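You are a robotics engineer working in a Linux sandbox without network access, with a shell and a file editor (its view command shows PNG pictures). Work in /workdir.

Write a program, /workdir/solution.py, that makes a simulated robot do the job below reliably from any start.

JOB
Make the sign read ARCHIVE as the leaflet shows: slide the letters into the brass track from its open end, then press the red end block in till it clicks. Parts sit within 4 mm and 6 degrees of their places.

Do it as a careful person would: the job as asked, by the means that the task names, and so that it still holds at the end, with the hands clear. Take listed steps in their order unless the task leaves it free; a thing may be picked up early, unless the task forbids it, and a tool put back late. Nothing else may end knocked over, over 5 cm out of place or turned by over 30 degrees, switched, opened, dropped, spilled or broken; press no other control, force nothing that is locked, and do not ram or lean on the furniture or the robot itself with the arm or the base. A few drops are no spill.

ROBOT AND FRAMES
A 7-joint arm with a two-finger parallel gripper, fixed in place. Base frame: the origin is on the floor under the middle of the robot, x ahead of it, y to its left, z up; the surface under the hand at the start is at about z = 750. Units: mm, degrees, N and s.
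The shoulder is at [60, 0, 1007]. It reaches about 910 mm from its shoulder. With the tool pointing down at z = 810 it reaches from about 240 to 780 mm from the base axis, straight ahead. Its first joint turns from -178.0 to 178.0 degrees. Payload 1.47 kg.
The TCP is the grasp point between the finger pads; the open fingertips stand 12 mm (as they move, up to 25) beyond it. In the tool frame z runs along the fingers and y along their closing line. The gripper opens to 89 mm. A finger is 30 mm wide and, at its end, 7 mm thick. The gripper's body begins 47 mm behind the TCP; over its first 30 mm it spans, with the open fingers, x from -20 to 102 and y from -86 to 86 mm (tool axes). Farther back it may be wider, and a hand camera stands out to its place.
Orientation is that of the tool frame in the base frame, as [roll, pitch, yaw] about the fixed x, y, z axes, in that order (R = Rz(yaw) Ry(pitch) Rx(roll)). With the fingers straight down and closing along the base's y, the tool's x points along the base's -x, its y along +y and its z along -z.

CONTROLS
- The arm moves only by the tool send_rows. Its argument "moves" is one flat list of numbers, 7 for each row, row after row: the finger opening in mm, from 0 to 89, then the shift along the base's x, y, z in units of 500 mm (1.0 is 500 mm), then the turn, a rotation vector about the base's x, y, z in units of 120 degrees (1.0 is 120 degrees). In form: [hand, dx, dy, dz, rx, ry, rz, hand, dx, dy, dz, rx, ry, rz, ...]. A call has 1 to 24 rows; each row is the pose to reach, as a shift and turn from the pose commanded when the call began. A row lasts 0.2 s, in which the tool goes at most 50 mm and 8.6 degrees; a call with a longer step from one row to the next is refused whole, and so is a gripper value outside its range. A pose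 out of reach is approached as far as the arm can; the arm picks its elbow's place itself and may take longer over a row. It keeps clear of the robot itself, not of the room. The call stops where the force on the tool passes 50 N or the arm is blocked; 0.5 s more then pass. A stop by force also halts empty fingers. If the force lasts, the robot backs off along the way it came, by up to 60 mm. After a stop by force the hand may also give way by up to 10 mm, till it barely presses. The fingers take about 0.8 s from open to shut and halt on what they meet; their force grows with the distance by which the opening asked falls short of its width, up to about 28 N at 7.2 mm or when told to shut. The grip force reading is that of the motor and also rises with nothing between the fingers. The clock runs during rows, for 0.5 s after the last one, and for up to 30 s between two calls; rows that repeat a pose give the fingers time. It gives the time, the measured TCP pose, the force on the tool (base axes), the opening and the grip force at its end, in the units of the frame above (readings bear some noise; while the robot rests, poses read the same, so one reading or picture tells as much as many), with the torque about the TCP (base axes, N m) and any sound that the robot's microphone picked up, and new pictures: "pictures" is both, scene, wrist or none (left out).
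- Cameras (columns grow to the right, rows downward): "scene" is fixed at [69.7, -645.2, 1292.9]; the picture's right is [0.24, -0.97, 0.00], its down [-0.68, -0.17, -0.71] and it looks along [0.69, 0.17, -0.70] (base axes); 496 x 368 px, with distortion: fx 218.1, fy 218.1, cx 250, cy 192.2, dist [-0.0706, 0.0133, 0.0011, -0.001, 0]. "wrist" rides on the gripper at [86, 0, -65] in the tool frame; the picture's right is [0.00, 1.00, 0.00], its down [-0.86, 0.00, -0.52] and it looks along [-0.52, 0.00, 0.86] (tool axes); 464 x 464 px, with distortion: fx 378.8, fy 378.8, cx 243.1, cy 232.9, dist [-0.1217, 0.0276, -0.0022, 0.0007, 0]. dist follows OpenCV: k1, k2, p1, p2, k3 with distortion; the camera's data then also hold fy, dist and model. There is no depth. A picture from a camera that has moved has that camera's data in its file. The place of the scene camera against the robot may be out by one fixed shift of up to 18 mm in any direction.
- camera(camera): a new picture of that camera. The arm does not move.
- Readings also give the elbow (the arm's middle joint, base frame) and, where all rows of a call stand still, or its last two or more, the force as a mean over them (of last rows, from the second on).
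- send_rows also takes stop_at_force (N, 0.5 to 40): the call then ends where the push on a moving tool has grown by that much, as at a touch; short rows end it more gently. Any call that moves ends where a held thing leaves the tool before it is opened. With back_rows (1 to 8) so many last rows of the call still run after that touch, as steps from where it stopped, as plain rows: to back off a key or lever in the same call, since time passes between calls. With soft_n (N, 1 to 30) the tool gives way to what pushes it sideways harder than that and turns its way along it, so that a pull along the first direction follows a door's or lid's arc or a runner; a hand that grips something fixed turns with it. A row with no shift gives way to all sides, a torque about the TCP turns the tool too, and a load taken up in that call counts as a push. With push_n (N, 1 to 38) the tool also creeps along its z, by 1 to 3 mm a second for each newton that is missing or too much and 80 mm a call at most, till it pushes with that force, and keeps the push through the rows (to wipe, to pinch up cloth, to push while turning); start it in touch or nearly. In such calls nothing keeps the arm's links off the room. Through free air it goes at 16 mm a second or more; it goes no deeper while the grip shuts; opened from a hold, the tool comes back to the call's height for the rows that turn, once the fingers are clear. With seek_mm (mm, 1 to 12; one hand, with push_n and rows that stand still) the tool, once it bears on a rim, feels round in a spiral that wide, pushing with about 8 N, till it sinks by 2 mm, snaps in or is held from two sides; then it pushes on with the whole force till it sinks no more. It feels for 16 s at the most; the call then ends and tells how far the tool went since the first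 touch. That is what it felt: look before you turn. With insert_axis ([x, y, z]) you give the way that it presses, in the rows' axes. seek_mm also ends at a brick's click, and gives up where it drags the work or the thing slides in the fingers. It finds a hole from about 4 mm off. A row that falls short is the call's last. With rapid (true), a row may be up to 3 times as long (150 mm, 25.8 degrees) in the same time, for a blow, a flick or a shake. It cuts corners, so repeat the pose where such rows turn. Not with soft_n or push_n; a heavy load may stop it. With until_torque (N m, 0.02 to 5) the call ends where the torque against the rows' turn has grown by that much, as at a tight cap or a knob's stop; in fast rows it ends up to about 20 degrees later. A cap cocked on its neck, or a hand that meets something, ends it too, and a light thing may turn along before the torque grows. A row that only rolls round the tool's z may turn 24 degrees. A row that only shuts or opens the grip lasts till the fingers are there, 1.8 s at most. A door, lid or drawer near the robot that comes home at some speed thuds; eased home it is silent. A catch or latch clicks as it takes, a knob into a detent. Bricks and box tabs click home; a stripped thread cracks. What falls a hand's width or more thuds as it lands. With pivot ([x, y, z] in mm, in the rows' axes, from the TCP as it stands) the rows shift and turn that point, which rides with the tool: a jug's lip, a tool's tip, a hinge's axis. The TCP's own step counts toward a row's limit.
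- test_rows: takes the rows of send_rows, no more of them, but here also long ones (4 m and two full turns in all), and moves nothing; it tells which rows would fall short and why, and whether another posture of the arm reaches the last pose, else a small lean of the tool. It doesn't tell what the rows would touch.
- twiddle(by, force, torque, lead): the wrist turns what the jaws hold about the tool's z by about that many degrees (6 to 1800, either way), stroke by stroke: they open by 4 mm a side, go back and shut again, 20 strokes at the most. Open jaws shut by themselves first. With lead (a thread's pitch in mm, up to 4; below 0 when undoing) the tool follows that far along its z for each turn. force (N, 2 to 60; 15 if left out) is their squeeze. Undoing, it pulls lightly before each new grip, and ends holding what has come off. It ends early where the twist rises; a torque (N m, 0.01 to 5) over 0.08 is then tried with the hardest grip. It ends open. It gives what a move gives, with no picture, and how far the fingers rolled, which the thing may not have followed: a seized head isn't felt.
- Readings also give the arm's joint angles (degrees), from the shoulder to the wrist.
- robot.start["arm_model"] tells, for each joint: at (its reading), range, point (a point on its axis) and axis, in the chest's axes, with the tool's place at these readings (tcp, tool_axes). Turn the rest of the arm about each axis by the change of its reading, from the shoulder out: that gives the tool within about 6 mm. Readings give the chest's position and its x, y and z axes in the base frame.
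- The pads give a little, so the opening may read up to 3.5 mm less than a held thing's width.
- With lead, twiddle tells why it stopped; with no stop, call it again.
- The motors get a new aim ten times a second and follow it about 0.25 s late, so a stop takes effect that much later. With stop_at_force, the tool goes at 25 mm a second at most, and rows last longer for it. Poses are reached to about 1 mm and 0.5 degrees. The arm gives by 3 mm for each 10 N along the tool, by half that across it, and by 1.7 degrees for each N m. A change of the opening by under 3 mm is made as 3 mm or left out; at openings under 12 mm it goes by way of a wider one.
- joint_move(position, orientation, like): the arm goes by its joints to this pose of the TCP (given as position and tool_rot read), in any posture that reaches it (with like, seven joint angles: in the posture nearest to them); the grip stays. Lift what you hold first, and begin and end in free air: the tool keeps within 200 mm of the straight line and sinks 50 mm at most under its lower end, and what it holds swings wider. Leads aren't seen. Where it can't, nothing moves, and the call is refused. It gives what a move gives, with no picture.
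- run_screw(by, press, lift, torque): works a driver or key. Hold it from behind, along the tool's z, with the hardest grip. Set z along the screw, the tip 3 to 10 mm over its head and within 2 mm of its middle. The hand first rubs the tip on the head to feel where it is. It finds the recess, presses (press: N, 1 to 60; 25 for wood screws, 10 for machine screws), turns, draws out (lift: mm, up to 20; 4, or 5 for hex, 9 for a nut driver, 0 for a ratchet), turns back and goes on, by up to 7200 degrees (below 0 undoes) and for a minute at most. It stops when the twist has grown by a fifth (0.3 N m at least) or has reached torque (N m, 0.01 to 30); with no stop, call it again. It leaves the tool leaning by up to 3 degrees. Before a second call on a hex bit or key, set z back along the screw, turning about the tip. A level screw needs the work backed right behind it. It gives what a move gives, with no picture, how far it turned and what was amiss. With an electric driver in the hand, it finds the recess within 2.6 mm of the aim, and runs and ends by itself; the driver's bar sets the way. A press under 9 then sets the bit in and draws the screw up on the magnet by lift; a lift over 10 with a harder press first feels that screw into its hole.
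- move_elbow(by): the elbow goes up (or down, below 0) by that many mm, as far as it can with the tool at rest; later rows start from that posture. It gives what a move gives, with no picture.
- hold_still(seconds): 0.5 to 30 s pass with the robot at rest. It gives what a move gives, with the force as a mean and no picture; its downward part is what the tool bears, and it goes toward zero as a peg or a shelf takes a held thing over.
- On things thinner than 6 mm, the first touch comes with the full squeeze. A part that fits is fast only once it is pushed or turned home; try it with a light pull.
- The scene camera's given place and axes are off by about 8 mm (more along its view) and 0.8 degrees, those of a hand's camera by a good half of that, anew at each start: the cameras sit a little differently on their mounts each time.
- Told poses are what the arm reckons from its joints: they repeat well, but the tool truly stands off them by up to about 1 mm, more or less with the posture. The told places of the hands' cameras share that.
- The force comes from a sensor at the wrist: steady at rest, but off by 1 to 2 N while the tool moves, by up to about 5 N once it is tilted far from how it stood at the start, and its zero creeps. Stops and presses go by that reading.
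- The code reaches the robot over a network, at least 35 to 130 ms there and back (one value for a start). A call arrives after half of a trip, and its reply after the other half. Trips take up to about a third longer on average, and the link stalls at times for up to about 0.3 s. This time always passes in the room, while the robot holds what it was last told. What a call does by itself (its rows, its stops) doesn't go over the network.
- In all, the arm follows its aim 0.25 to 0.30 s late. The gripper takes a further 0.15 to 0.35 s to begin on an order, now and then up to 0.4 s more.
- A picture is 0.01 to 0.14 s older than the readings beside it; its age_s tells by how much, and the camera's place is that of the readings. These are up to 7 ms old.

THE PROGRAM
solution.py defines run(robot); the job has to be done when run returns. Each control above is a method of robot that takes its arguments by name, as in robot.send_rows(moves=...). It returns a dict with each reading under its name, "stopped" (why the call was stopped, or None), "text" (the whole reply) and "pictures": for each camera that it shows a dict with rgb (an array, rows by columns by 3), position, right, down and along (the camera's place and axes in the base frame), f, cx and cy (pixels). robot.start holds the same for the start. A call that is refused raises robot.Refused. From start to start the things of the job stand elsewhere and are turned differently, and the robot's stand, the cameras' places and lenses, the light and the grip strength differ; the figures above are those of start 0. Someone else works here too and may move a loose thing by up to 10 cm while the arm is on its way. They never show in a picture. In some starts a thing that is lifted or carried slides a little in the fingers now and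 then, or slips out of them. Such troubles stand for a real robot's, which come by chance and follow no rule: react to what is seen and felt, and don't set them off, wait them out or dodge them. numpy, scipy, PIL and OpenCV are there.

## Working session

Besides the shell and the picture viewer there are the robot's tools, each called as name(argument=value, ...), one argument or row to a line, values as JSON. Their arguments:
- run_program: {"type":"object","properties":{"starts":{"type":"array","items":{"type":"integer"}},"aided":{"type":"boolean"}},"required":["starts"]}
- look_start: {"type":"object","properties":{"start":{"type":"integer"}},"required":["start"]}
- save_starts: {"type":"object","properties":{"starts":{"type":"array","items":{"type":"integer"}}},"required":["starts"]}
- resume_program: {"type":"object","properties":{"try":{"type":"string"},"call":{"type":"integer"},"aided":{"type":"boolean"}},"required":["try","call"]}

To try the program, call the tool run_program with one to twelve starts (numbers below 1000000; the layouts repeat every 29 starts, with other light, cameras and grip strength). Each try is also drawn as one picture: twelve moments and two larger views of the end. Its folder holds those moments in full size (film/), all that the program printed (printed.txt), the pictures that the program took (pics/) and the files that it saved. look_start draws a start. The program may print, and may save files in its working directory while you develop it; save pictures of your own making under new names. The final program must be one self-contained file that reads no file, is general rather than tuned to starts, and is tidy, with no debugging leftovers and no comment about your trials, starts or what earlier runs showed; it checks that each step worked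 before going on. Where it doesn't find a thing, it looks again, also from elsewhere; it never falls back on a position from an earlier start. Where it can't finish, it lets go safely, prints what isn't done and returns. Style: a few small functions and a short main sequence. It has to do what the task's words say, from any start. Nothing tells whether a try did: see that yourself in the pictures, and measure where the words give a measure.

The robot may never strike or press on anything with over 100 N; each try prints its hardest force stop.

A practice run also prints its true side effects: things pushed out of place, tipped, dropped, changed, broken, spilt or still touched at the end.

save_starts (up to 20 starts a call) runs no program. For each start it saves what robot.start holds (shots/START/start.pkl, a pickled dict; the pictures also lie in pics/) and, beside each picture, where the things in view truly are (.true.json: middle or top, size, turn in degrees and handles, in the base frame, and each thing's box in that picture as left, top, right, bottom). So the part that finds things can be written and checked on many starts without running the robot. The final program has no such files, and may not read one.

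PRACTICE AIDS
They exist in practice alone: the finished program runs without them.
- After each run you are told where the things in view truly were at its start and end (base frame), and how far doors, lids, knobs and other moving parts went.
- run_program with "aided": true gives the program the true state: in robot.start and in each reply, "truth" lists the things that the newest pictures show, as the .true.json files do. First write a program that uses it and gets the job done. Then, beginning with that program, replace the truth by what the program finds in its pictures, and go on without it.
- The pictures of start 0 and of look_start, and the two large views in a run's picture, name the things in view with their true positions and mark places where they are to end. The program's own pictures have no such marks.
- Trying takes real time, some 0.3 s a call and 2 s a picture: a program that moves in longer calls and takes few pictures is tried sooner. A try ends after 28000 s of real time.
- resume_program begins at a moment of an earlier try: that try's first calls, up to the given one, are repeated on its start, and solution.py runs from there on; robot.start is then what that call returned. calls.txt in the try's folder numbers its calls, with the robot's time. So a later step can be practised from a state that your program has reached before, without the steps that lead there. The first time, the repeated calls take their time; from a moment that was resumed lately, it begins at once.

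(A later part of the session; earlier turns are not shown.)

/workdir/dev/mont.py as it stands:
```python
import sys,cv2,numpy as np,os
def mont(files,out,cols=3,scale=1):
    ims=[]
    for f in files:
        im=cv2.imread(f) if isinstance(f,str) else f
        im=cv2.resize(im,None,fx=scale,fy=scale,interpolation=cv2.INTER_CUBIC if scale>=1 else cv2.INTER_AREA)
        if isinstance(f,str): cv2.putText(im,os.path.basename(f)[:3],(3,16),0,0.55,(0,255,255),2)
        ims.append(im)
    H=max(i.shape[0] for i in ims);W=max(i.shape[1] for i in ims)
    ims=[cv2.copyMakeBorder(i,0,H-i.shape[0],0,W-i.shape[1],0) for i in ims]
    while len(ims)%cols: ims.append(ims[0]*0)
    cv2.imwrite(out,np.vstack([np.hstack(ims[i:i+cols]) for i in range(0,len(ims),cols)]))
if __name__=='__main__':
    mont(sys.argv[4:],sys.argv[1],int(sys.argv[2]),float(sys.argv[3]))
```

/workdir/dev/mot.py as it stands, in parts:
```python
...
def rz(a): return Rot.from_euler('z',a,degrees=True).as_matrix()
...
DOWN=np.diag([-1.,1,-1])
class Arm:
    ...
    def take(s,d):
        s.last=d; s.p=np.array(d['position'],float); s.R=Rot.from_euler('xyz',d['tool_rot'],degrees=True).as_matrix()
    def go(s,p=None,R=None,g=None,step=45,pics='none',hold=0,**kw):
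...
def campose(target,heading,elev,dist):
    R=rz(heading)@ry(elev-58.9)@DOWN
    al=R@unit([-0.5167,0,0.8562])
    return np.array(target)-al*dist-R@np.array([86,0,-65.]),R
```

View /workdir/pics/a.png

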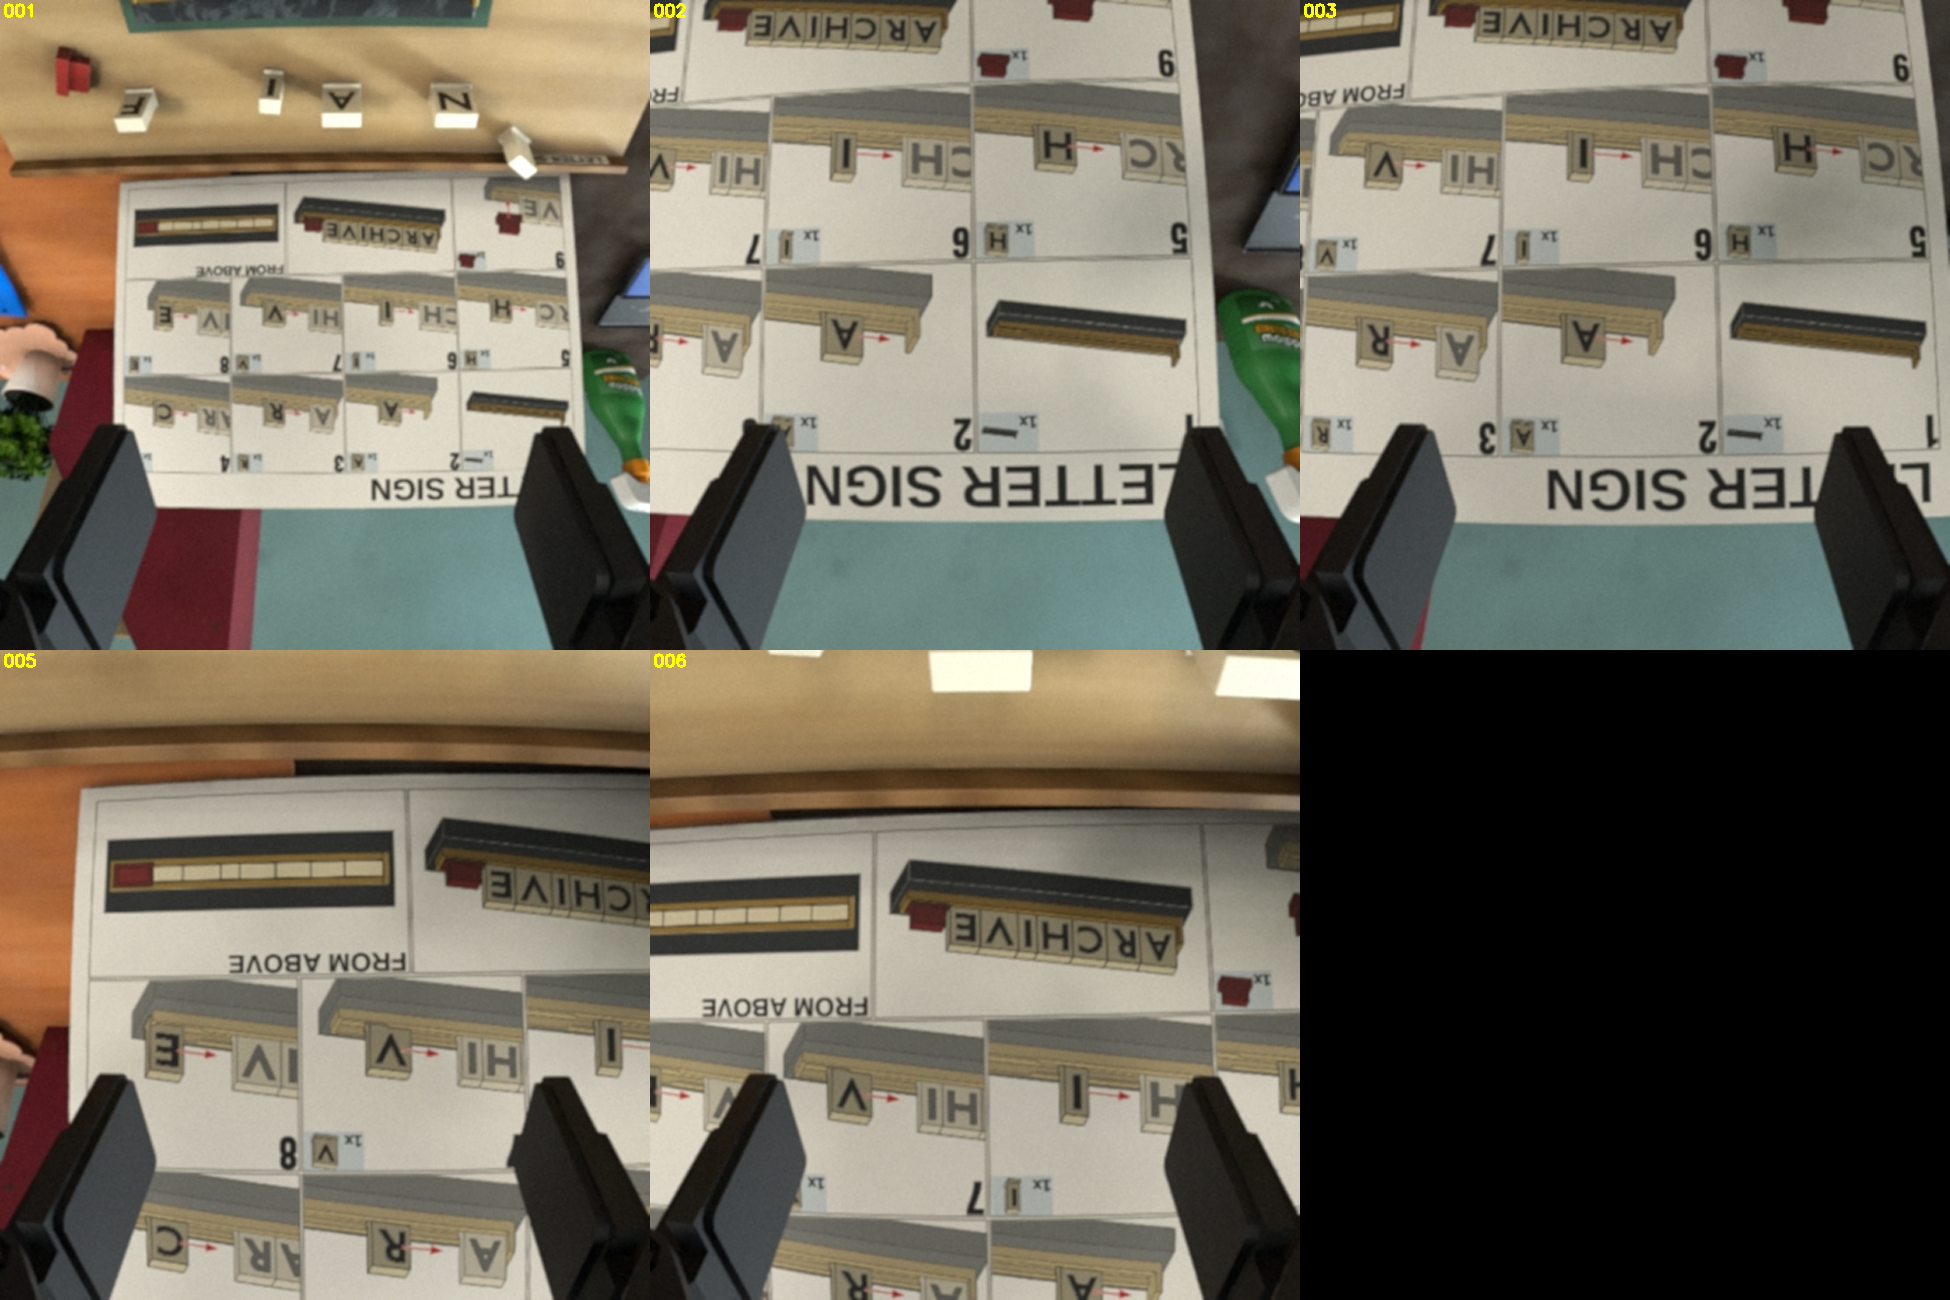

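View /workdir/pics/b.png

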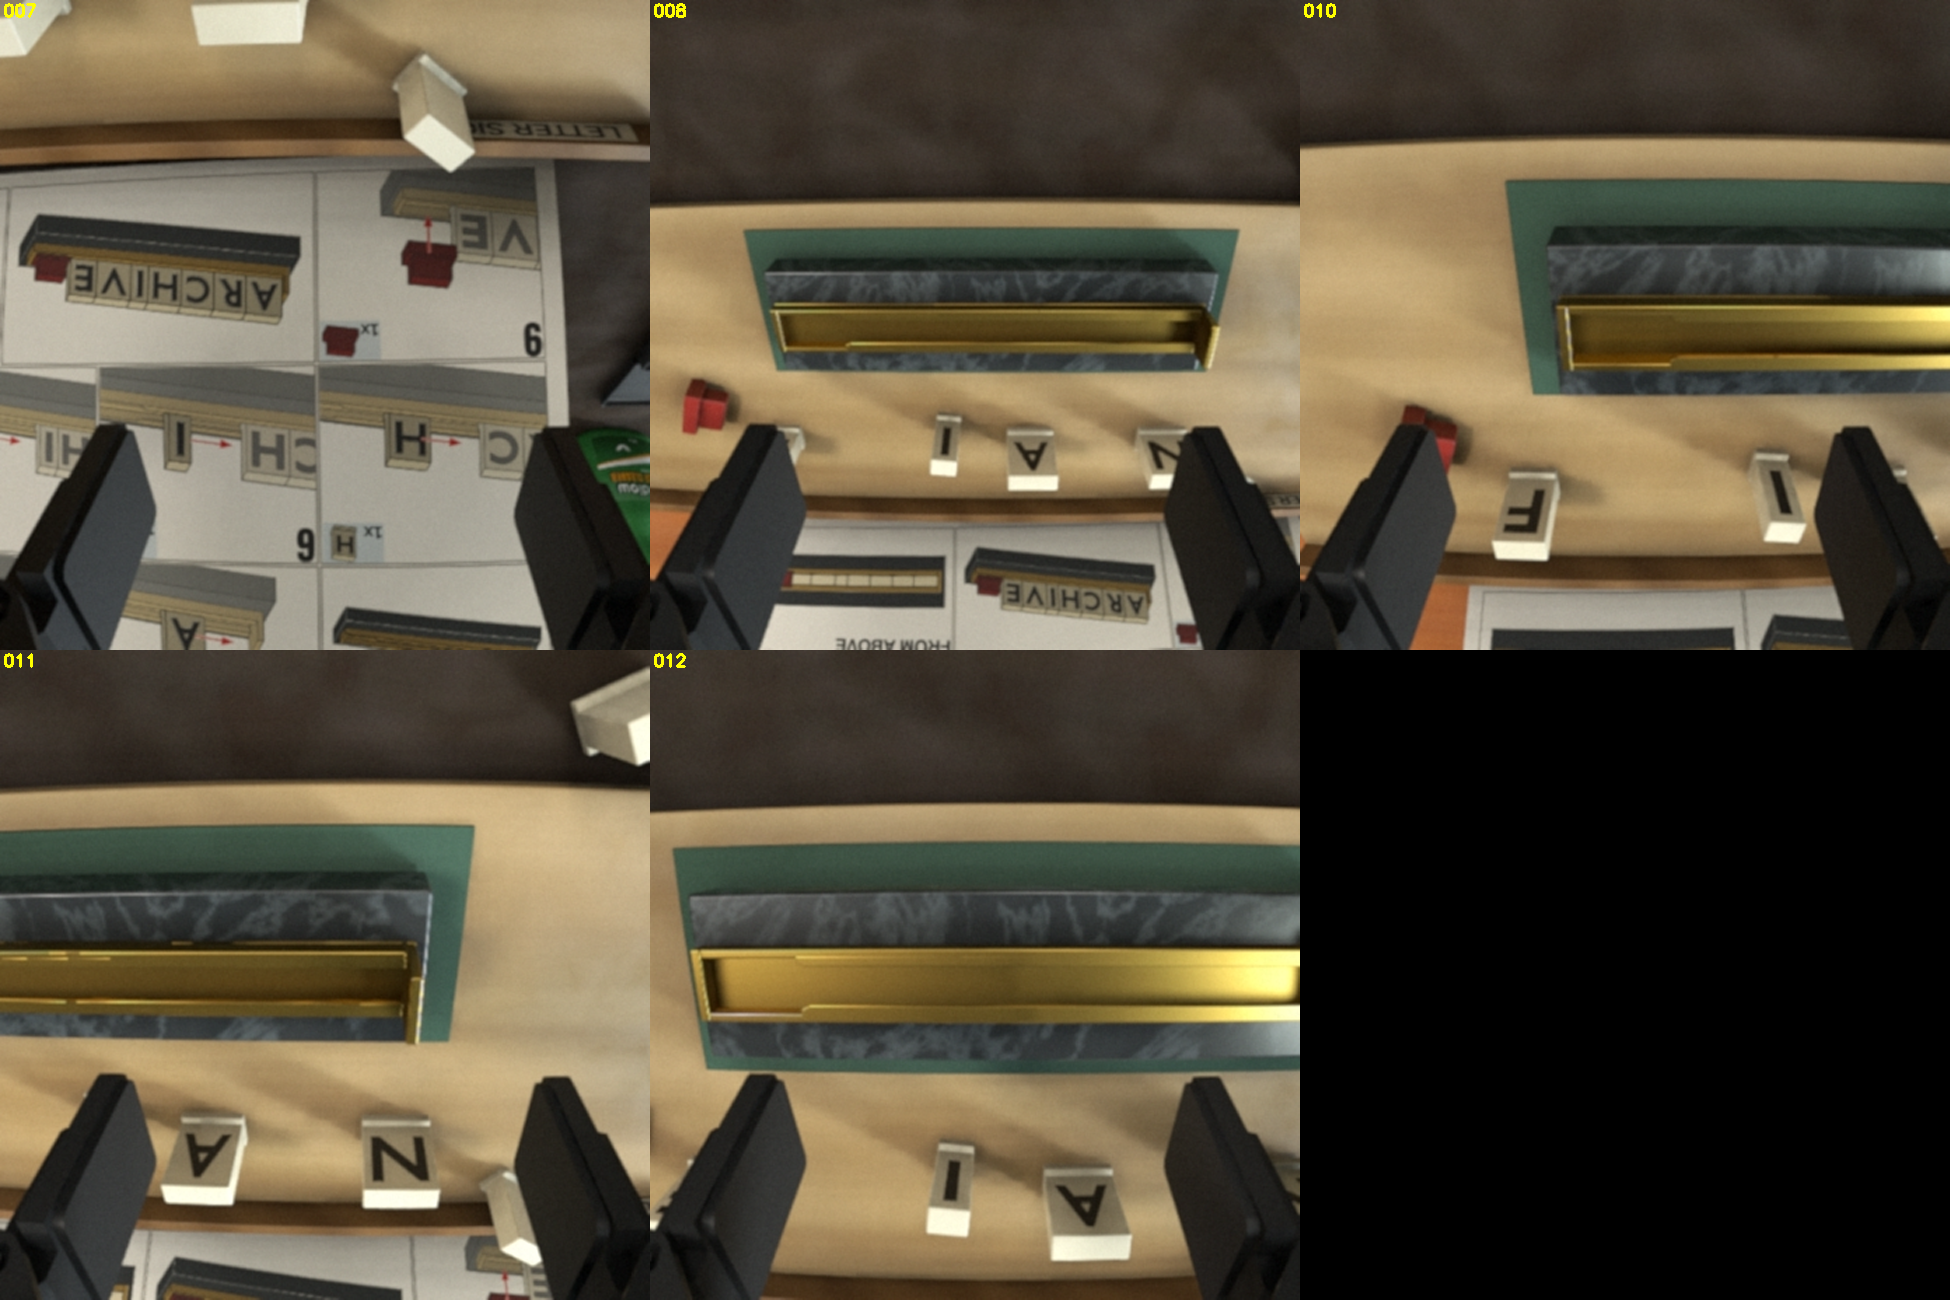

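View /workdir/pics/c.png

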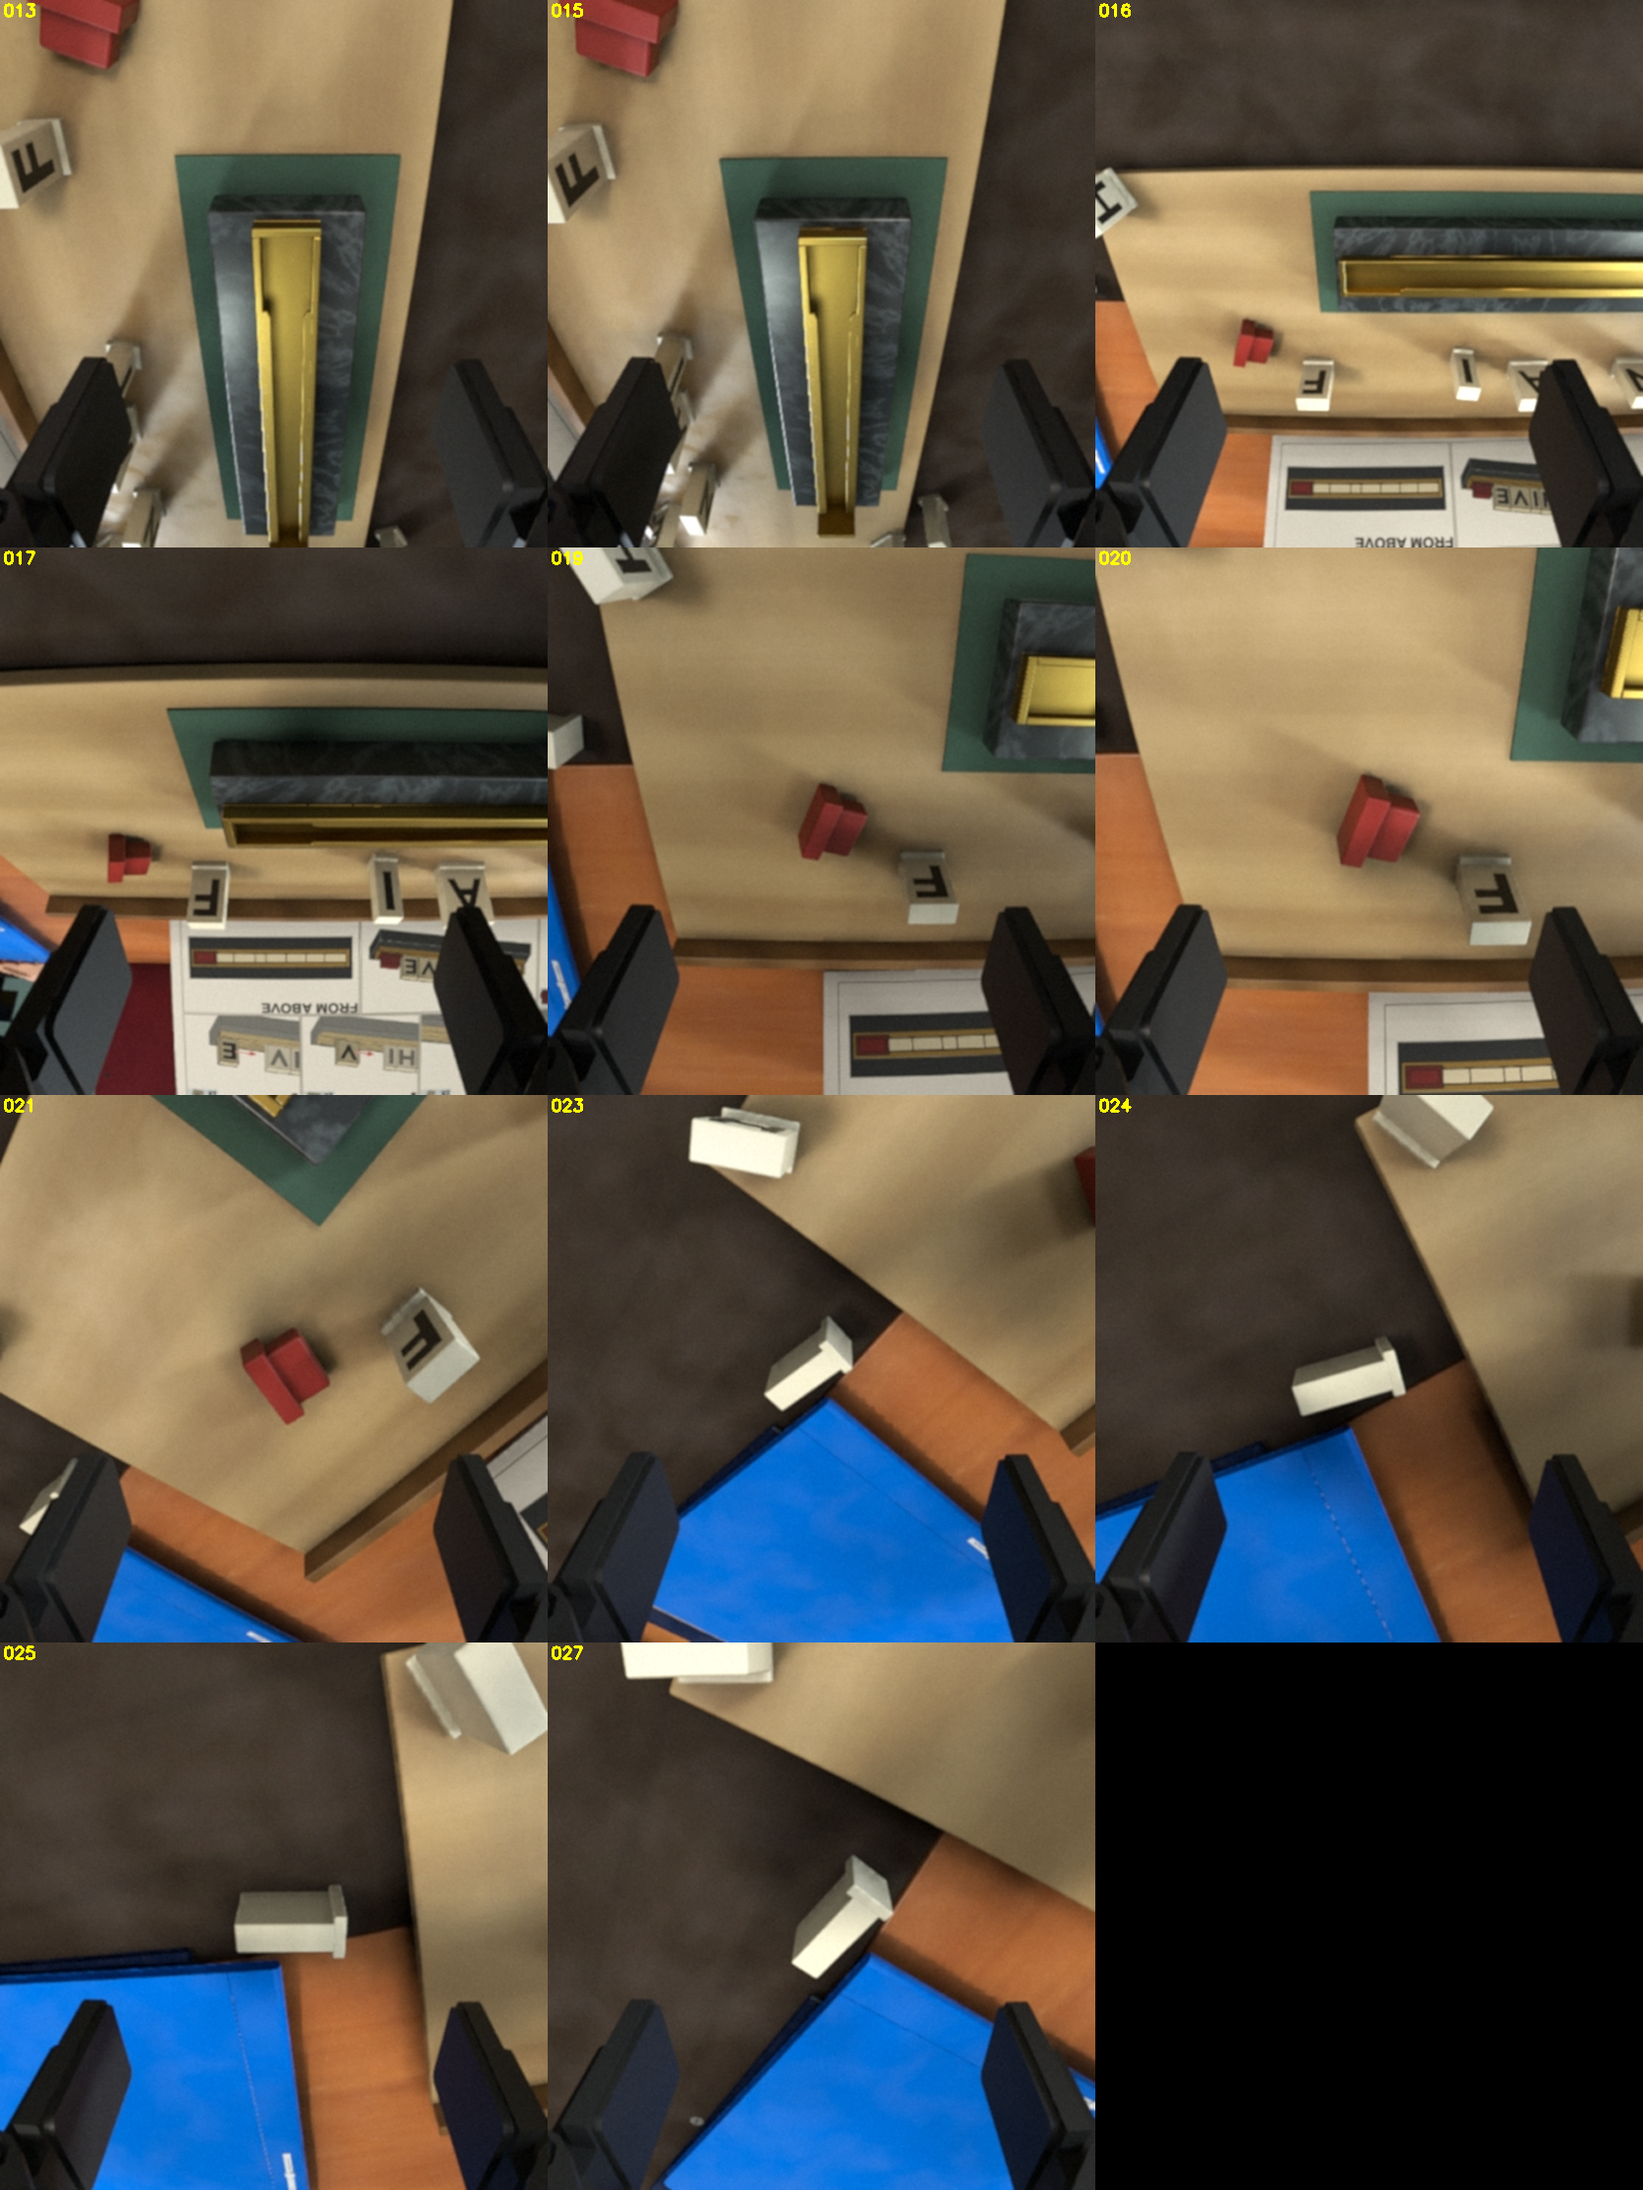

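```bash
cd /workdir; cat > dev/kin.py <<'E'
def pose(p=(0,0,0),R=np.eye(3)):
    T=np.eye(4); T[:3,:3]=R; T[:3,3]=p; return T
class Kin:
    def __init__(s,start):
        m=start['arm_model']; C=np.array(start['chest axes']).T; o=np.array(start['chest position'])
        s.at=np.array(m['at']); s.lim=np.array(m['range']); s.pt=np.array(m['point'])@C.T+o; s.ax=np.array(m['axis'])@C.T
        s.ax/=np.linalg.norm(s.ax,axis=1)[:,None]
        s.T0=pose(start['position'],Rot.from_euler('xyz',start['tool_rot'],degrees=True).as_matrix())
    def fk(s,q):
        T=np.tile(np.eye(4),(len(q),1,1)); pts=[];axs=[]
        for j in range(7):
            pts.append(T[:,:3,:3]@s.pt[j]+T[:,:3,3]); axs.append(T[:,:3,:3]@s.ax[j])
            S=np.tile(np.eye(4),(len(q),1,1)); S[:,:3,:3]=Rot.from_rotvec(np.outer(q[:,j]-s.at[j],s.ax[j]),degrees=True).as_matrix()
            S[:,:3,3]=s.pt[j]-S[:,:3,:3]@s.pt[j]; T=T@S
        return T@s.T0,np.stack(pts,1),np.stack(axs,1)
    def ik(s,G,seed=None):
        G=np.asarray(G).reshape(-1,4,4)
        if seed is None:
            q=np.tile([0,20,0,100,0,60,0.],(len(G),1)); w=G[:,:3,3]-250*G[:,:3,2]-s.pt[0]; q[:,0]=np.degrees(np.arctan2(w[:,1],w[:,0]))
            D=s.fk(q)[0][:,:3,:3].transpose(0,2,1)@G[:,:3,:3]; q[:,6]=np.degrees(np.arctan2(D[:,1,0]-D[:,0,1],D[:,0,0]+D[:,1,1]))
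        else: q=np.array(np.broadcast_to(seed,(len(G),7)),float)
        W=np.array([1,1,.15,1,1,1,1])
        for it in range(40):
            T,p,a=s.fk(q)
            e=np.hstack([(G[:,:3,3]-T[:,:3,3])/300,Rot.from_matrix(G[:,:3,:3]@T[:,:3,:3].transpose(0,2,1)).as_rotvec()])
            J=np.concatenate([np.cross(a,T[:,None,:3,3]-p)/300,a],2).transpose(0,2,1)*W
            d=(J.transpose(0,2,1)@np.linalg.solve(J@J.transpose(0,2,1)+.002*np.eye(6),e[:,:,None]))[:,:,0]*W
            q+=np.degrees(d/np.maximum(1,abs(d).max(1)/.3)[:,None])
        q[:,6]=(q[:,6]+180)%360-180
        ok=(np.linalg.norm(e,axis=1)<.003)&(q>s.lim[:,0]+4).all(1)&(q<s.lim[:,1]-4).all(1)&(q[:,3]>33)
        return q,ok
E
cat dev/mot.py dev/kin.py > solution.py; cat >> solution.py <<'E'
def run(robot):
    a=Arm(robot); K=Kin(robot.start); views=[]; TR={}
    def shot(tag):
        d=robot.camera(camera='wrist'); 
        for t in d.get('truth',[]): TR[t['name']]=t
        views.append(dict(tag=tag,pic=d['pictures']['wrist'],last={k:v for k,v in a.last.items() if k not in('pictures','truth')})); return d
    def jm(p,R):
        q,ok=K.ik(pose(p,R))
        if not ok[0]: print('no ik',p); return False
        t0=time.time()
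        try: d=robot.joint_move(position=[float(x) for x in p],orientation=[float(x) for x in Rot.from_matrix(R).as_euler('xyz',degrees=True)],like=[float(x) for x in q[0]])
        except robot.Refused as e: print('refused',e); return False
        a.take(d); a.cp=np.array(p,float); a.cR=R
        print('jm',d['t'],np.round(q[0]),np.round(np.array(d['joint angles'])-q[0],1),np.round(a.p-p,1),round(time.time()-t0,1),d['stopped']); return True
    p0=a.p.copy()
    print(shot('spin')['text'])
    for h in (60,120,180,240,290):
        a.go(R=rz(h)@DOWN,hold=1); shot('spin')
    B=np.array(TR['sign parts board']['centre']); RB=rz(-135)
    for h,us in((-135,(-330,-130,70,270)),(135,(270,90,-90,-270)),(45,(-270,-70,130,330))):
      for u in us:
        p,R=campose(B+RB@[u,-70 if h==135 else -40,0],h,75 if h==135 else 62,300)
        if jm(p,R): shot('survey')
    for u in (270,90,-90,-270):
        t=B+RB@[u,-10,0]; h=np.degrees(np.arctan2(t[1],t[0]-60))+15
        if jm(*campose(t,h,55,300)): shot('survey')
    Bs=np.array(TR['sign base']['centre'])
    for h,u,e,d in((0,80,60,200),(45,85,59,170),(45,-60,59,200),(135,70,75,180),(135,-70,75,180),(-135,70,59,170)):
        if jm(*campose(Bs+RB@[u,0,0],h,e,d)): shot('track')
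    E=np.array(TR['end block']['centre'])
    for h in (-110,-170,70,10):
        if jm(*campose(E,h,52,190)): shot('block')
    pickle.dump(dict(views=views,truth=TR),open('views.pkl','wb'))
E
python3 - <<'E'
import json,numpy as np
exec(open('/workdir/dev/mot.py').read())
P={}
for s in range(29):
    T={}
    for c in ('scene','wrist'):
        for t in json.load(open(f'/workdir/shots/{s}/pics/000_{c}.true.json'))['things']: T[t['name']]=t
    if 'sign parts board' not in T: continue
    B=np.array(T['sign parts board']['centre'])
    for n,t in T.items(): P.setdefault(n,[]).append(rz(135)@(t['centre']-B))
for n,v in P.items(): v=np.array(v); print(n,len(v),v.min(0).round(),v.max(0).round())
E
```

```text
letter a tile 19 [-64.  13.  18.] [13. 82. 18.]
letter r tile 18 [ 168. -146.   -1.] [332.  -3.  18.]
letter c tile 19 [-259. -159.   -6.] [106. -87.  18.]
letter h tile 19 [ 163. -100.    0.] [344.  -0.  18.]
letter i tile 19 [-27.   3.  18.] [55. 59. 19.]
letter v tile 19 [-259. -155.   -6.] [ 42. -51.  18.]
letter e tile 19 [-325.  -35.    6.] [70. 86. 18.]
end block 16 [169.  -0.  -6.] [315.  89.   6.]
sign base 19 [ -1. -52.  21.] [  1. -52.  21.]
letter n tile 15 [-110.   45.   18.] [-110.   45.   18.]
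sign parts board 19 [0. 0. 0.] [0. 0. 0.]
letter f tile 10 [134.  45.  18.] [135.  46.  18.]
sign leaflet 3 [-27. 226. 119.] [ -8. 233. 119.]
index card 3 [-400.   64.  -13.] [-400.   65.  -13.]
rubber stamp 2 [-409.  165.   25.] [-409.  165.   25.]
stationery drawer 3 [ -80. -232. -127.] [ -79. -231. -127.]
```

run_program(
  starts=[11,13],
  aided=true,
)

```text
start 11: the program ran to its end; ended at 55 s after 51 calls; force stops 0; side effects: none; picture: runs/005_start11/film.png
truly, at the start (base frame, mm): letter a tile middle [496.0, -532.0, 782.0], turned -171.0 degrees; letter r tile middle [262.0, -642.0, 782.0], turned 169.0 degrees; letter c tile middle [326.0, -445.0, 770.0], turned -69.0 degrees; letter h tile middle [174.0, -744.0, 770.0], turned 118.0 degrees; letter i tile middle [427.0, -606.0, 782.0], turned -29.0 degrees; letter v tile middle [484.0, -290.0, 765.0], turned 128.0 degrees; letter e tile middle [615.0, -364.0, 782.0], turned -124.0 degrees; end block middle [336.0, -752.0, 770.0], turned -102.0 degrees; sign base middle [398.0, -511.0, 785.0], turned -135.0 degrees; letter n tile middle [545.0, -502.0, 782.0], turned -135.0 degrees; sign parts board middle [435.0, -548.0, 764.0], turned -135.0 degrees
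truly, at the end (base frame, mm): letter r tile middle [262.0, -642.0, 782.0], turned 169.0 degrees; letter c tile middle [326.0, -445.0, 770.0], turned -69.0 degrees; letter h tile middle [174.0, -744.0, 770.0], turned 118.0 degrees; letter i tile middle [427.0, -606.0, 782.0], turned -29.0 degrees; letter v tile middle [484.0, -290.0, 765.0], turned 128.0 degrees; end block middle [336.0, -752.0, 770.0], turned -102.0 degrees; sign base middle [398.0, -511.0, 785.0], turned -135.0 degrees; sign parts board middle [435.0, -548.0, 764.0], turned -135.0 degrees; letter f tile middle [371.0, -675.0, 782.0], turned -135.0 degrees; sign leaflet middle [618.0, -700.0, 883.0], turned -134.0 degrees; stationery drawer middle [328.0, -328.0, 637.0], slid to 0.0 (shut 0.0, open 270.0); white-clipped folder middle [195.0, -980.0, 763.0], turned -146.0 degrees
truly, parts that move: stationery drawer slides from 0 (shut) to 270 (open) mm: 0 at the start, 0 to 0 on the way, 0 at the end; white-clipped folder cover turns from 0 (shut) to 182 (open) degrees: -0 at the start, -0 to -0 on the way, -0 at the end; navy folder cover turns from 0 (shut) to 182 (open) degrees: -0 at the start, -0 to -0 on the way, -0 at the end; manila folder cover turns from 0 (shut) to 182 (open) degrees: -0 at the start, -0 to -0 on the way, -0 at the end
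taken
jm 15.1 [-23.  42.   0.  58.   3.  79. -68.] [-0.2  0.1  0.6 -0.2 -0.4 -0.   0.4] [ 0.6  0.2 -0.4] 1.3 None
jm 16.4 [-40.  29.   0.  79.   3.  72. -86.] [ 1.5 -0.1 -2.1  0.2  1.4 -0.3 -0.8] [-0.1 -0.2  0.1] 0.7 None
jm 18.6 [ -58.   33.    0.   73.    3.   75. -104.] [ 0.4 -0.1 -0.4  0.3  0.4 -0.2 -0.1] [ 0.7  0.5 -0. ] 1.0 None
no ik [ 257.18344482 -669.24801268  959.30363237]
jm 21.1 [-81.  41.   0.  63.  10.  64. -40.] [ 0.3 -0.1 -0.5  0.3  0.5 -0.1  0. ] [0.1 0.4 0.1] 1.2 None
jm 23.5 [-66.  21.   0.  95.   7.  50. -25.] [ 0.2  0.1 -0.2 -0.2 -0.1  0.1  0.2] [-0.2 -0.5  0.6] 1.1 None
jm 24.9 [-48.  13.   0. 106.   1.  45.  -4.] [-2.5 -0.   2.6  0.  -0.9 -0.1  0.6] [-0.4 -0.2  0. ] 0.7 None
jm 26.3 [-30.  17.  -0. 101.  -6.  47.  18.] [-0.4 -0.1  0.5  0.  -0.2  0.1  0.2] [-0.7 -0.1  0. ] 0.7 None
jm 29.6 [-36.  31.  -0.  76.  -3.  74. 100.] [ 1.9 -0.1 -2.6  0.2  1.4 -0.2 -0.6] [ 0.4  0.5 -0.4] 1.5 None
jm 31.0 [-54.  31.  -0.  77.  -3.  72.  82.] [-0.7 -0.   1.   0.1 -0.3  0.   0.3] [-0.   0.   0.3] 0.6 None
jm 32.7 [-71.  50.  -0.  45.  -3.  84.  64.] [ 1.3 -0.1 -3.1  0.1  2.5 -0.1 -0.8] [-0.1 -0.1  0.4] 0.8 None
no ik [ 131.98394397 -794.44751353  959.30363237]
jm 35.6 [-79.  41.   0.  62.   1.  73. 162.] [ 2.8 -0.1 -4.8  0.3  3.6 -0.1 -1.4] [-0.   0.   0.4] 1.3 None
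jm 37.1 [-66.  23.   0.  91.   1.  63. 162.] [ 2.2 -0.3 -2.5  0.3  0.8 -0.2 -0.2] [0.2 0.2 1.3] 0.7 None
jm 38.5 [-51.  16.   0. 100.   1.  60. 162.] [-2.1  0.   2.6 -0.1 -1.1  0.3  1.1] [0.7 1.  0.5] 0.6 None
jm 39.9 [-35.  19.   0.  96.   1.  61. 162.] [ 1.6  0.1 -1.7 -0.3  0.5  0.3 -0.2] [0.7 0.5 0.4] 0.8 None
jm 41.8 [-65.  35.  -0.  81.  -1.  65. 116.] [-0.2 -0.1  0.2  0.3 -0.  -0.3  0.1] [-1.1 -0.5 -0. ] 1.0 None
jm 43.7 [-64.  38.  -0.  80.  -0.  62.  71.] [ 1.2  0.  -1.5 -0.2  1.   0.1 -0.3] [0.6 0.5 0.3] 0.9 None
jm 45.8 [-53.  30.  -0.  89.  -0.  61.  82.] [ 0.2 -0.  -0.5 -0.1  0.3  0.  -0.1] [-1.4 -1.   0.1] 0.9 None
jm 49.6 [-65.  24.   0. 107.   9.  35. -26.] [ 0.8  0.2 -0.8 -0.2  0.4  0.1  0. ] [ 0.2  0.1 -0.8] 1.8 None
jm 51.8 [-51.  18.   0. 115.   3.  30.  -8.] [ 0.8  0.2 -0.9 -0.3  0.6  0.2 -0.2] [-0.8 -1.2 -0.3] 0.9 None
jm 54.7 [ -63.   37.    0.   82.    0.   61. -108.] [ 0.1  0.2 -0.2 -0.2  0.1  0.2 -0.3] [-0.4 -0.4 -0.5] 1.4 None
no ik [ 344.14562268 -729.62008561  865.50383478]
no ik [ 359.45438574 -747.86435898  865.50383478]
no ik [ 327.85437732 -774.37991439  865.50383478]
no ik [ 312.54561426 -756.13564102  865.50383478]

start 13: the program ran to its end; ended at 59 s after 53 calls; force stops 0; side effects: none; picture: runs/005_start13/film.png
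truly, at the start (base frame, mm): letter a tile middle [409.0, -533.0, 782.0], turned -112.0 degrees; letter r tile middle [126.0, -636.0, 782.0], turned -90.0 degrees; letter c tile middle [255.0, -387.0, 770.0], turned -84.0 degrees; letter h tile middle [109.0, -701.0, 770.0], turned 157.0 degrees; letter i tile middle [326.0, -520.0, 783.0], turned -122.0 degrees; letter v tile middle [394.0, -361.0, 782.0], turned 52.0 degrees; letter e tile middle [534.0, -259.0, 770.0], turned -150.0 degrees; end block middle [170.0, -779.0, 758.0], turned 31.0 degrees; sign base middle [292.0, -476.0, 785.0], turned -135.0 degrees; letter f tile middle [265.0, -640.0, 782.0], turned -135.0 degrees; sign parts board middle [329.0, -513.0, 764.0], turned -135.0 degrees; letter n tile middle [438.0, -467.0, 782.0], turned -135.0 degrees
truly, at the end (base frame, mm): letter a tile middle [409.0, -533.0, 782.0], turned -112.0 degrees; letter r tile middle [126.0, -636.0, 782.0], turned -90.0 degrees; letter c tile middle [255.0, -387.0, 770.0], turned -84.0 degrees; letter h tile middle [109.0, -701.0, 770.0], turned 157.0 degrees; letter i tile middle [326.0, -520.0, 783.0], turned -122.0 degrees; letter v tile middle [394.0, -361.0, 782.0], turned 52.0 degrees; letter e tile middle [534.0, -259.0, 770.0], turned -150.0 degrees; end block middle [170.0, -779.0, 758.0], turned 31.0 degrees; sign base middle [292.0, -476.0, 785.0], turned -135.0 degrees; sign parts board middle [329.0, -513.0, 764.0], turned -135.0 degrees; letter f tile middle [265.0, -640.0, 782.0], turned -135.0 degrees; letter n tile middle [438.0, -467.0, 782.0], turned -135.0 degrees; sign leaflet middle [526.0, -653.0, 883.0], turned -135.0 degrees; white-clipped folder middle [107.0, -948.0, 763.0], turned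 -143.0 degrees
truly, parts that move: white-clipped folder cover turns from 0 (shut) to 182 (open) degrees: -0 at the start, -0 to -0 on the way, -0 at the end; manila folder cover turns from 0 (shut) to 182 (open) degrees: -0 at the start, -0 to -0 on the way, -0 at the end; navy folder cover turns from 0 (shut) to 182 (open) degrees: -0 at the start, -0 to -0 on the way, -0 at the end
70.] [ 0.9 -0.1 -0.9  0.2  0.4 -0.1 -0.1] [ 0.1  0.7 -0.3] 1.7 None
jm 17.3 [-45.   9.   0. 108.   3.  64. -91.] [ 1.2 -0.1 -1.4  0.   0.6 -0.  -0.4] [-0.3  0.   0.3] 0.7 None
jm 18.8 [ -66.   15.    0.   98.    3.   67. -112.] [ 1.1 -0.1 -1.3  0.1  0.3  0.  -0.2] [-1.   0.   0.1] 0.8 None
jm 21.2 [ -83.   38.    0.   64.    3.   80. -128.] [ 0.5 -0.  -0.7 -0.   0.4 -0.  -0.1] [ 0.9 -0.1  0.1] 1.4 None
jm 24.5 [-90.  30.   0.  80.  13.  59. -51.] [ 1.2  0.1 -1.8 -0.3  1.1  0.4 -0.5] [-0.4  0.1  0.7] 1.6 None
jm 26.1 [-76.   8.   0. 112.  11.  47. -37.] [-0.4 -0.   0.5  0.2 -0.1 -0.1  0.2] [-0.1  0.2  0. ] 0.8 None
jm 27.5 [-55.  -4.   0. 127.   4.  42. -13.] [-8.2 -0.2  8.2  0.1  0.8 -0.1 -0.5] [-0.1  0.8 -0.1] 0.7 None
jm 29.2 [-33.  -3.  -0. 126.  -5.  42.  16.] [-3.2 -0.1  3.1  0.   0.4  0.1 -0.2] [-0.2  0.4  0. ] 0.9 None
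jm 31.8 [-39.   9.  -0. 107.  -3.  64.  97.] [ 2.7  0.1 -2.9 -0.3  0.5  0.2 -0.4] [ 0.3 -0.6  0.8] 1.2 None
jm 33.9 [-61.  13.  -0. 103.  -3.  64.  75.] [ 2.6  0.  -2.8 -0.1  0.6  0.2 -0.5] [0.4 0.6 0.2] 1.1 None
jm 36.2 [-79.  31.  -0.  77.  -3.  71.  57.] [ 2.2 -0.  -2.9 -0.   1.4  0.1 -0.8] [ 1.5  0.6 -0. ] 1.1 None
no ik [  25.98394397 -759.44751353  959.30363237]
jm 40.0 [-87.  28.   0.  83.   1.  65. 162.] [ 1.7 -0.1 -2.   0.1  0.7 -0.1 -0.4] [0.1 0.3 0.1] 1.9 None
jm 42.3 [-74.   8.   0. 110.   1.  58. 161.] [-1.7 -0.1  1.7  0.1 -0.2 -0.4  0.1] [-0.2 -0.7 -0. ] 1.1 None
jm 43.6 [-57.  -1.   0. 122.   1.  55. 161.] [-8.5  0.1  8.5  0.   0.  -0.2 -0.2] [-0.2 -0.7 -0. ] 0.7 None
jm 45.1 [-38.  -1.   0. 122.   1.  56. 161.] [-16.8  -0.1  16.7   0.1   0.2  -0.1   0. ] [-0.7 -0.1 -0.5] 0.8 None
jm 47.1 [-73.  21.  -0. 103.  -1.  57. 108.] [ 0.5 -0.1 -0.8  0.1  0.6 -0.2 -0.5] [-1.9 -0.9 -0.1] 1.0 None
jm 48.9 [-72.  24.  -0. 103.  -0.  53.  63.] [-1.8 -0.   2.   0.  -1.1 -0.2  0.9] [-0.6 -0.7 -0.5] 0.9 None
jm 50.2 [-59.  14.  -0. 113.  -0.  54.  76.] [ 1.9 -0.1 -1.9  0.1  0.3 -0.1 -0.1] [-0.4 -0.5  0. ] 0.6 None
jm 54.2 [-74.  12.   0. 124.  15.  31. -40.] [ 0.  -0.  -0.  -0.1 -0.4  0.2  0.5] [ 0.2  0.4 -0.3] 1.9 None
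jm 55.5 [-58.   3.   0. 135.   8.  26. -19.] [-3.7  0.1  3.8 -0.1 -1.   0.   1. ] [ 0.5  0.1 -0.4] 0.7 None
jm 58.4 [ -71.   22.    0.  105.    0.   53. -116.] [-0.9  0.1  1.  -0.2 -0.7  0.1  0.5] [-0.2 -0.   0.4] 1.4 None
no ik [ 178.14562268 -756.62008561  853.50383478]
no ik [ 193.45438574 -774.86435898  853.50383478]
no ik [ 161.85437732 -801.37991439  853.50383478]
no ik [ 146.54561426 -783.13564102  853.50383478]
```

```bash
cd /workdir; cat > dev/vm.py <<'E'
import sys,pickle
from mont import mont
d=pickle.load(open(sys.argv[1]+'/views.pkl','rb'))
mont([v['pic']['rgb'][:,:,::-1] for v in d['views'] if v['tag'] in sys.argv[2].split(',')],'/workdir/pics/a.png',int(sys.argv[3]),float(sys.argv[4]))
E
python3 dev/vm.py runs/005_start13 survey,track 6 0.65
```

```text
(no output)
```

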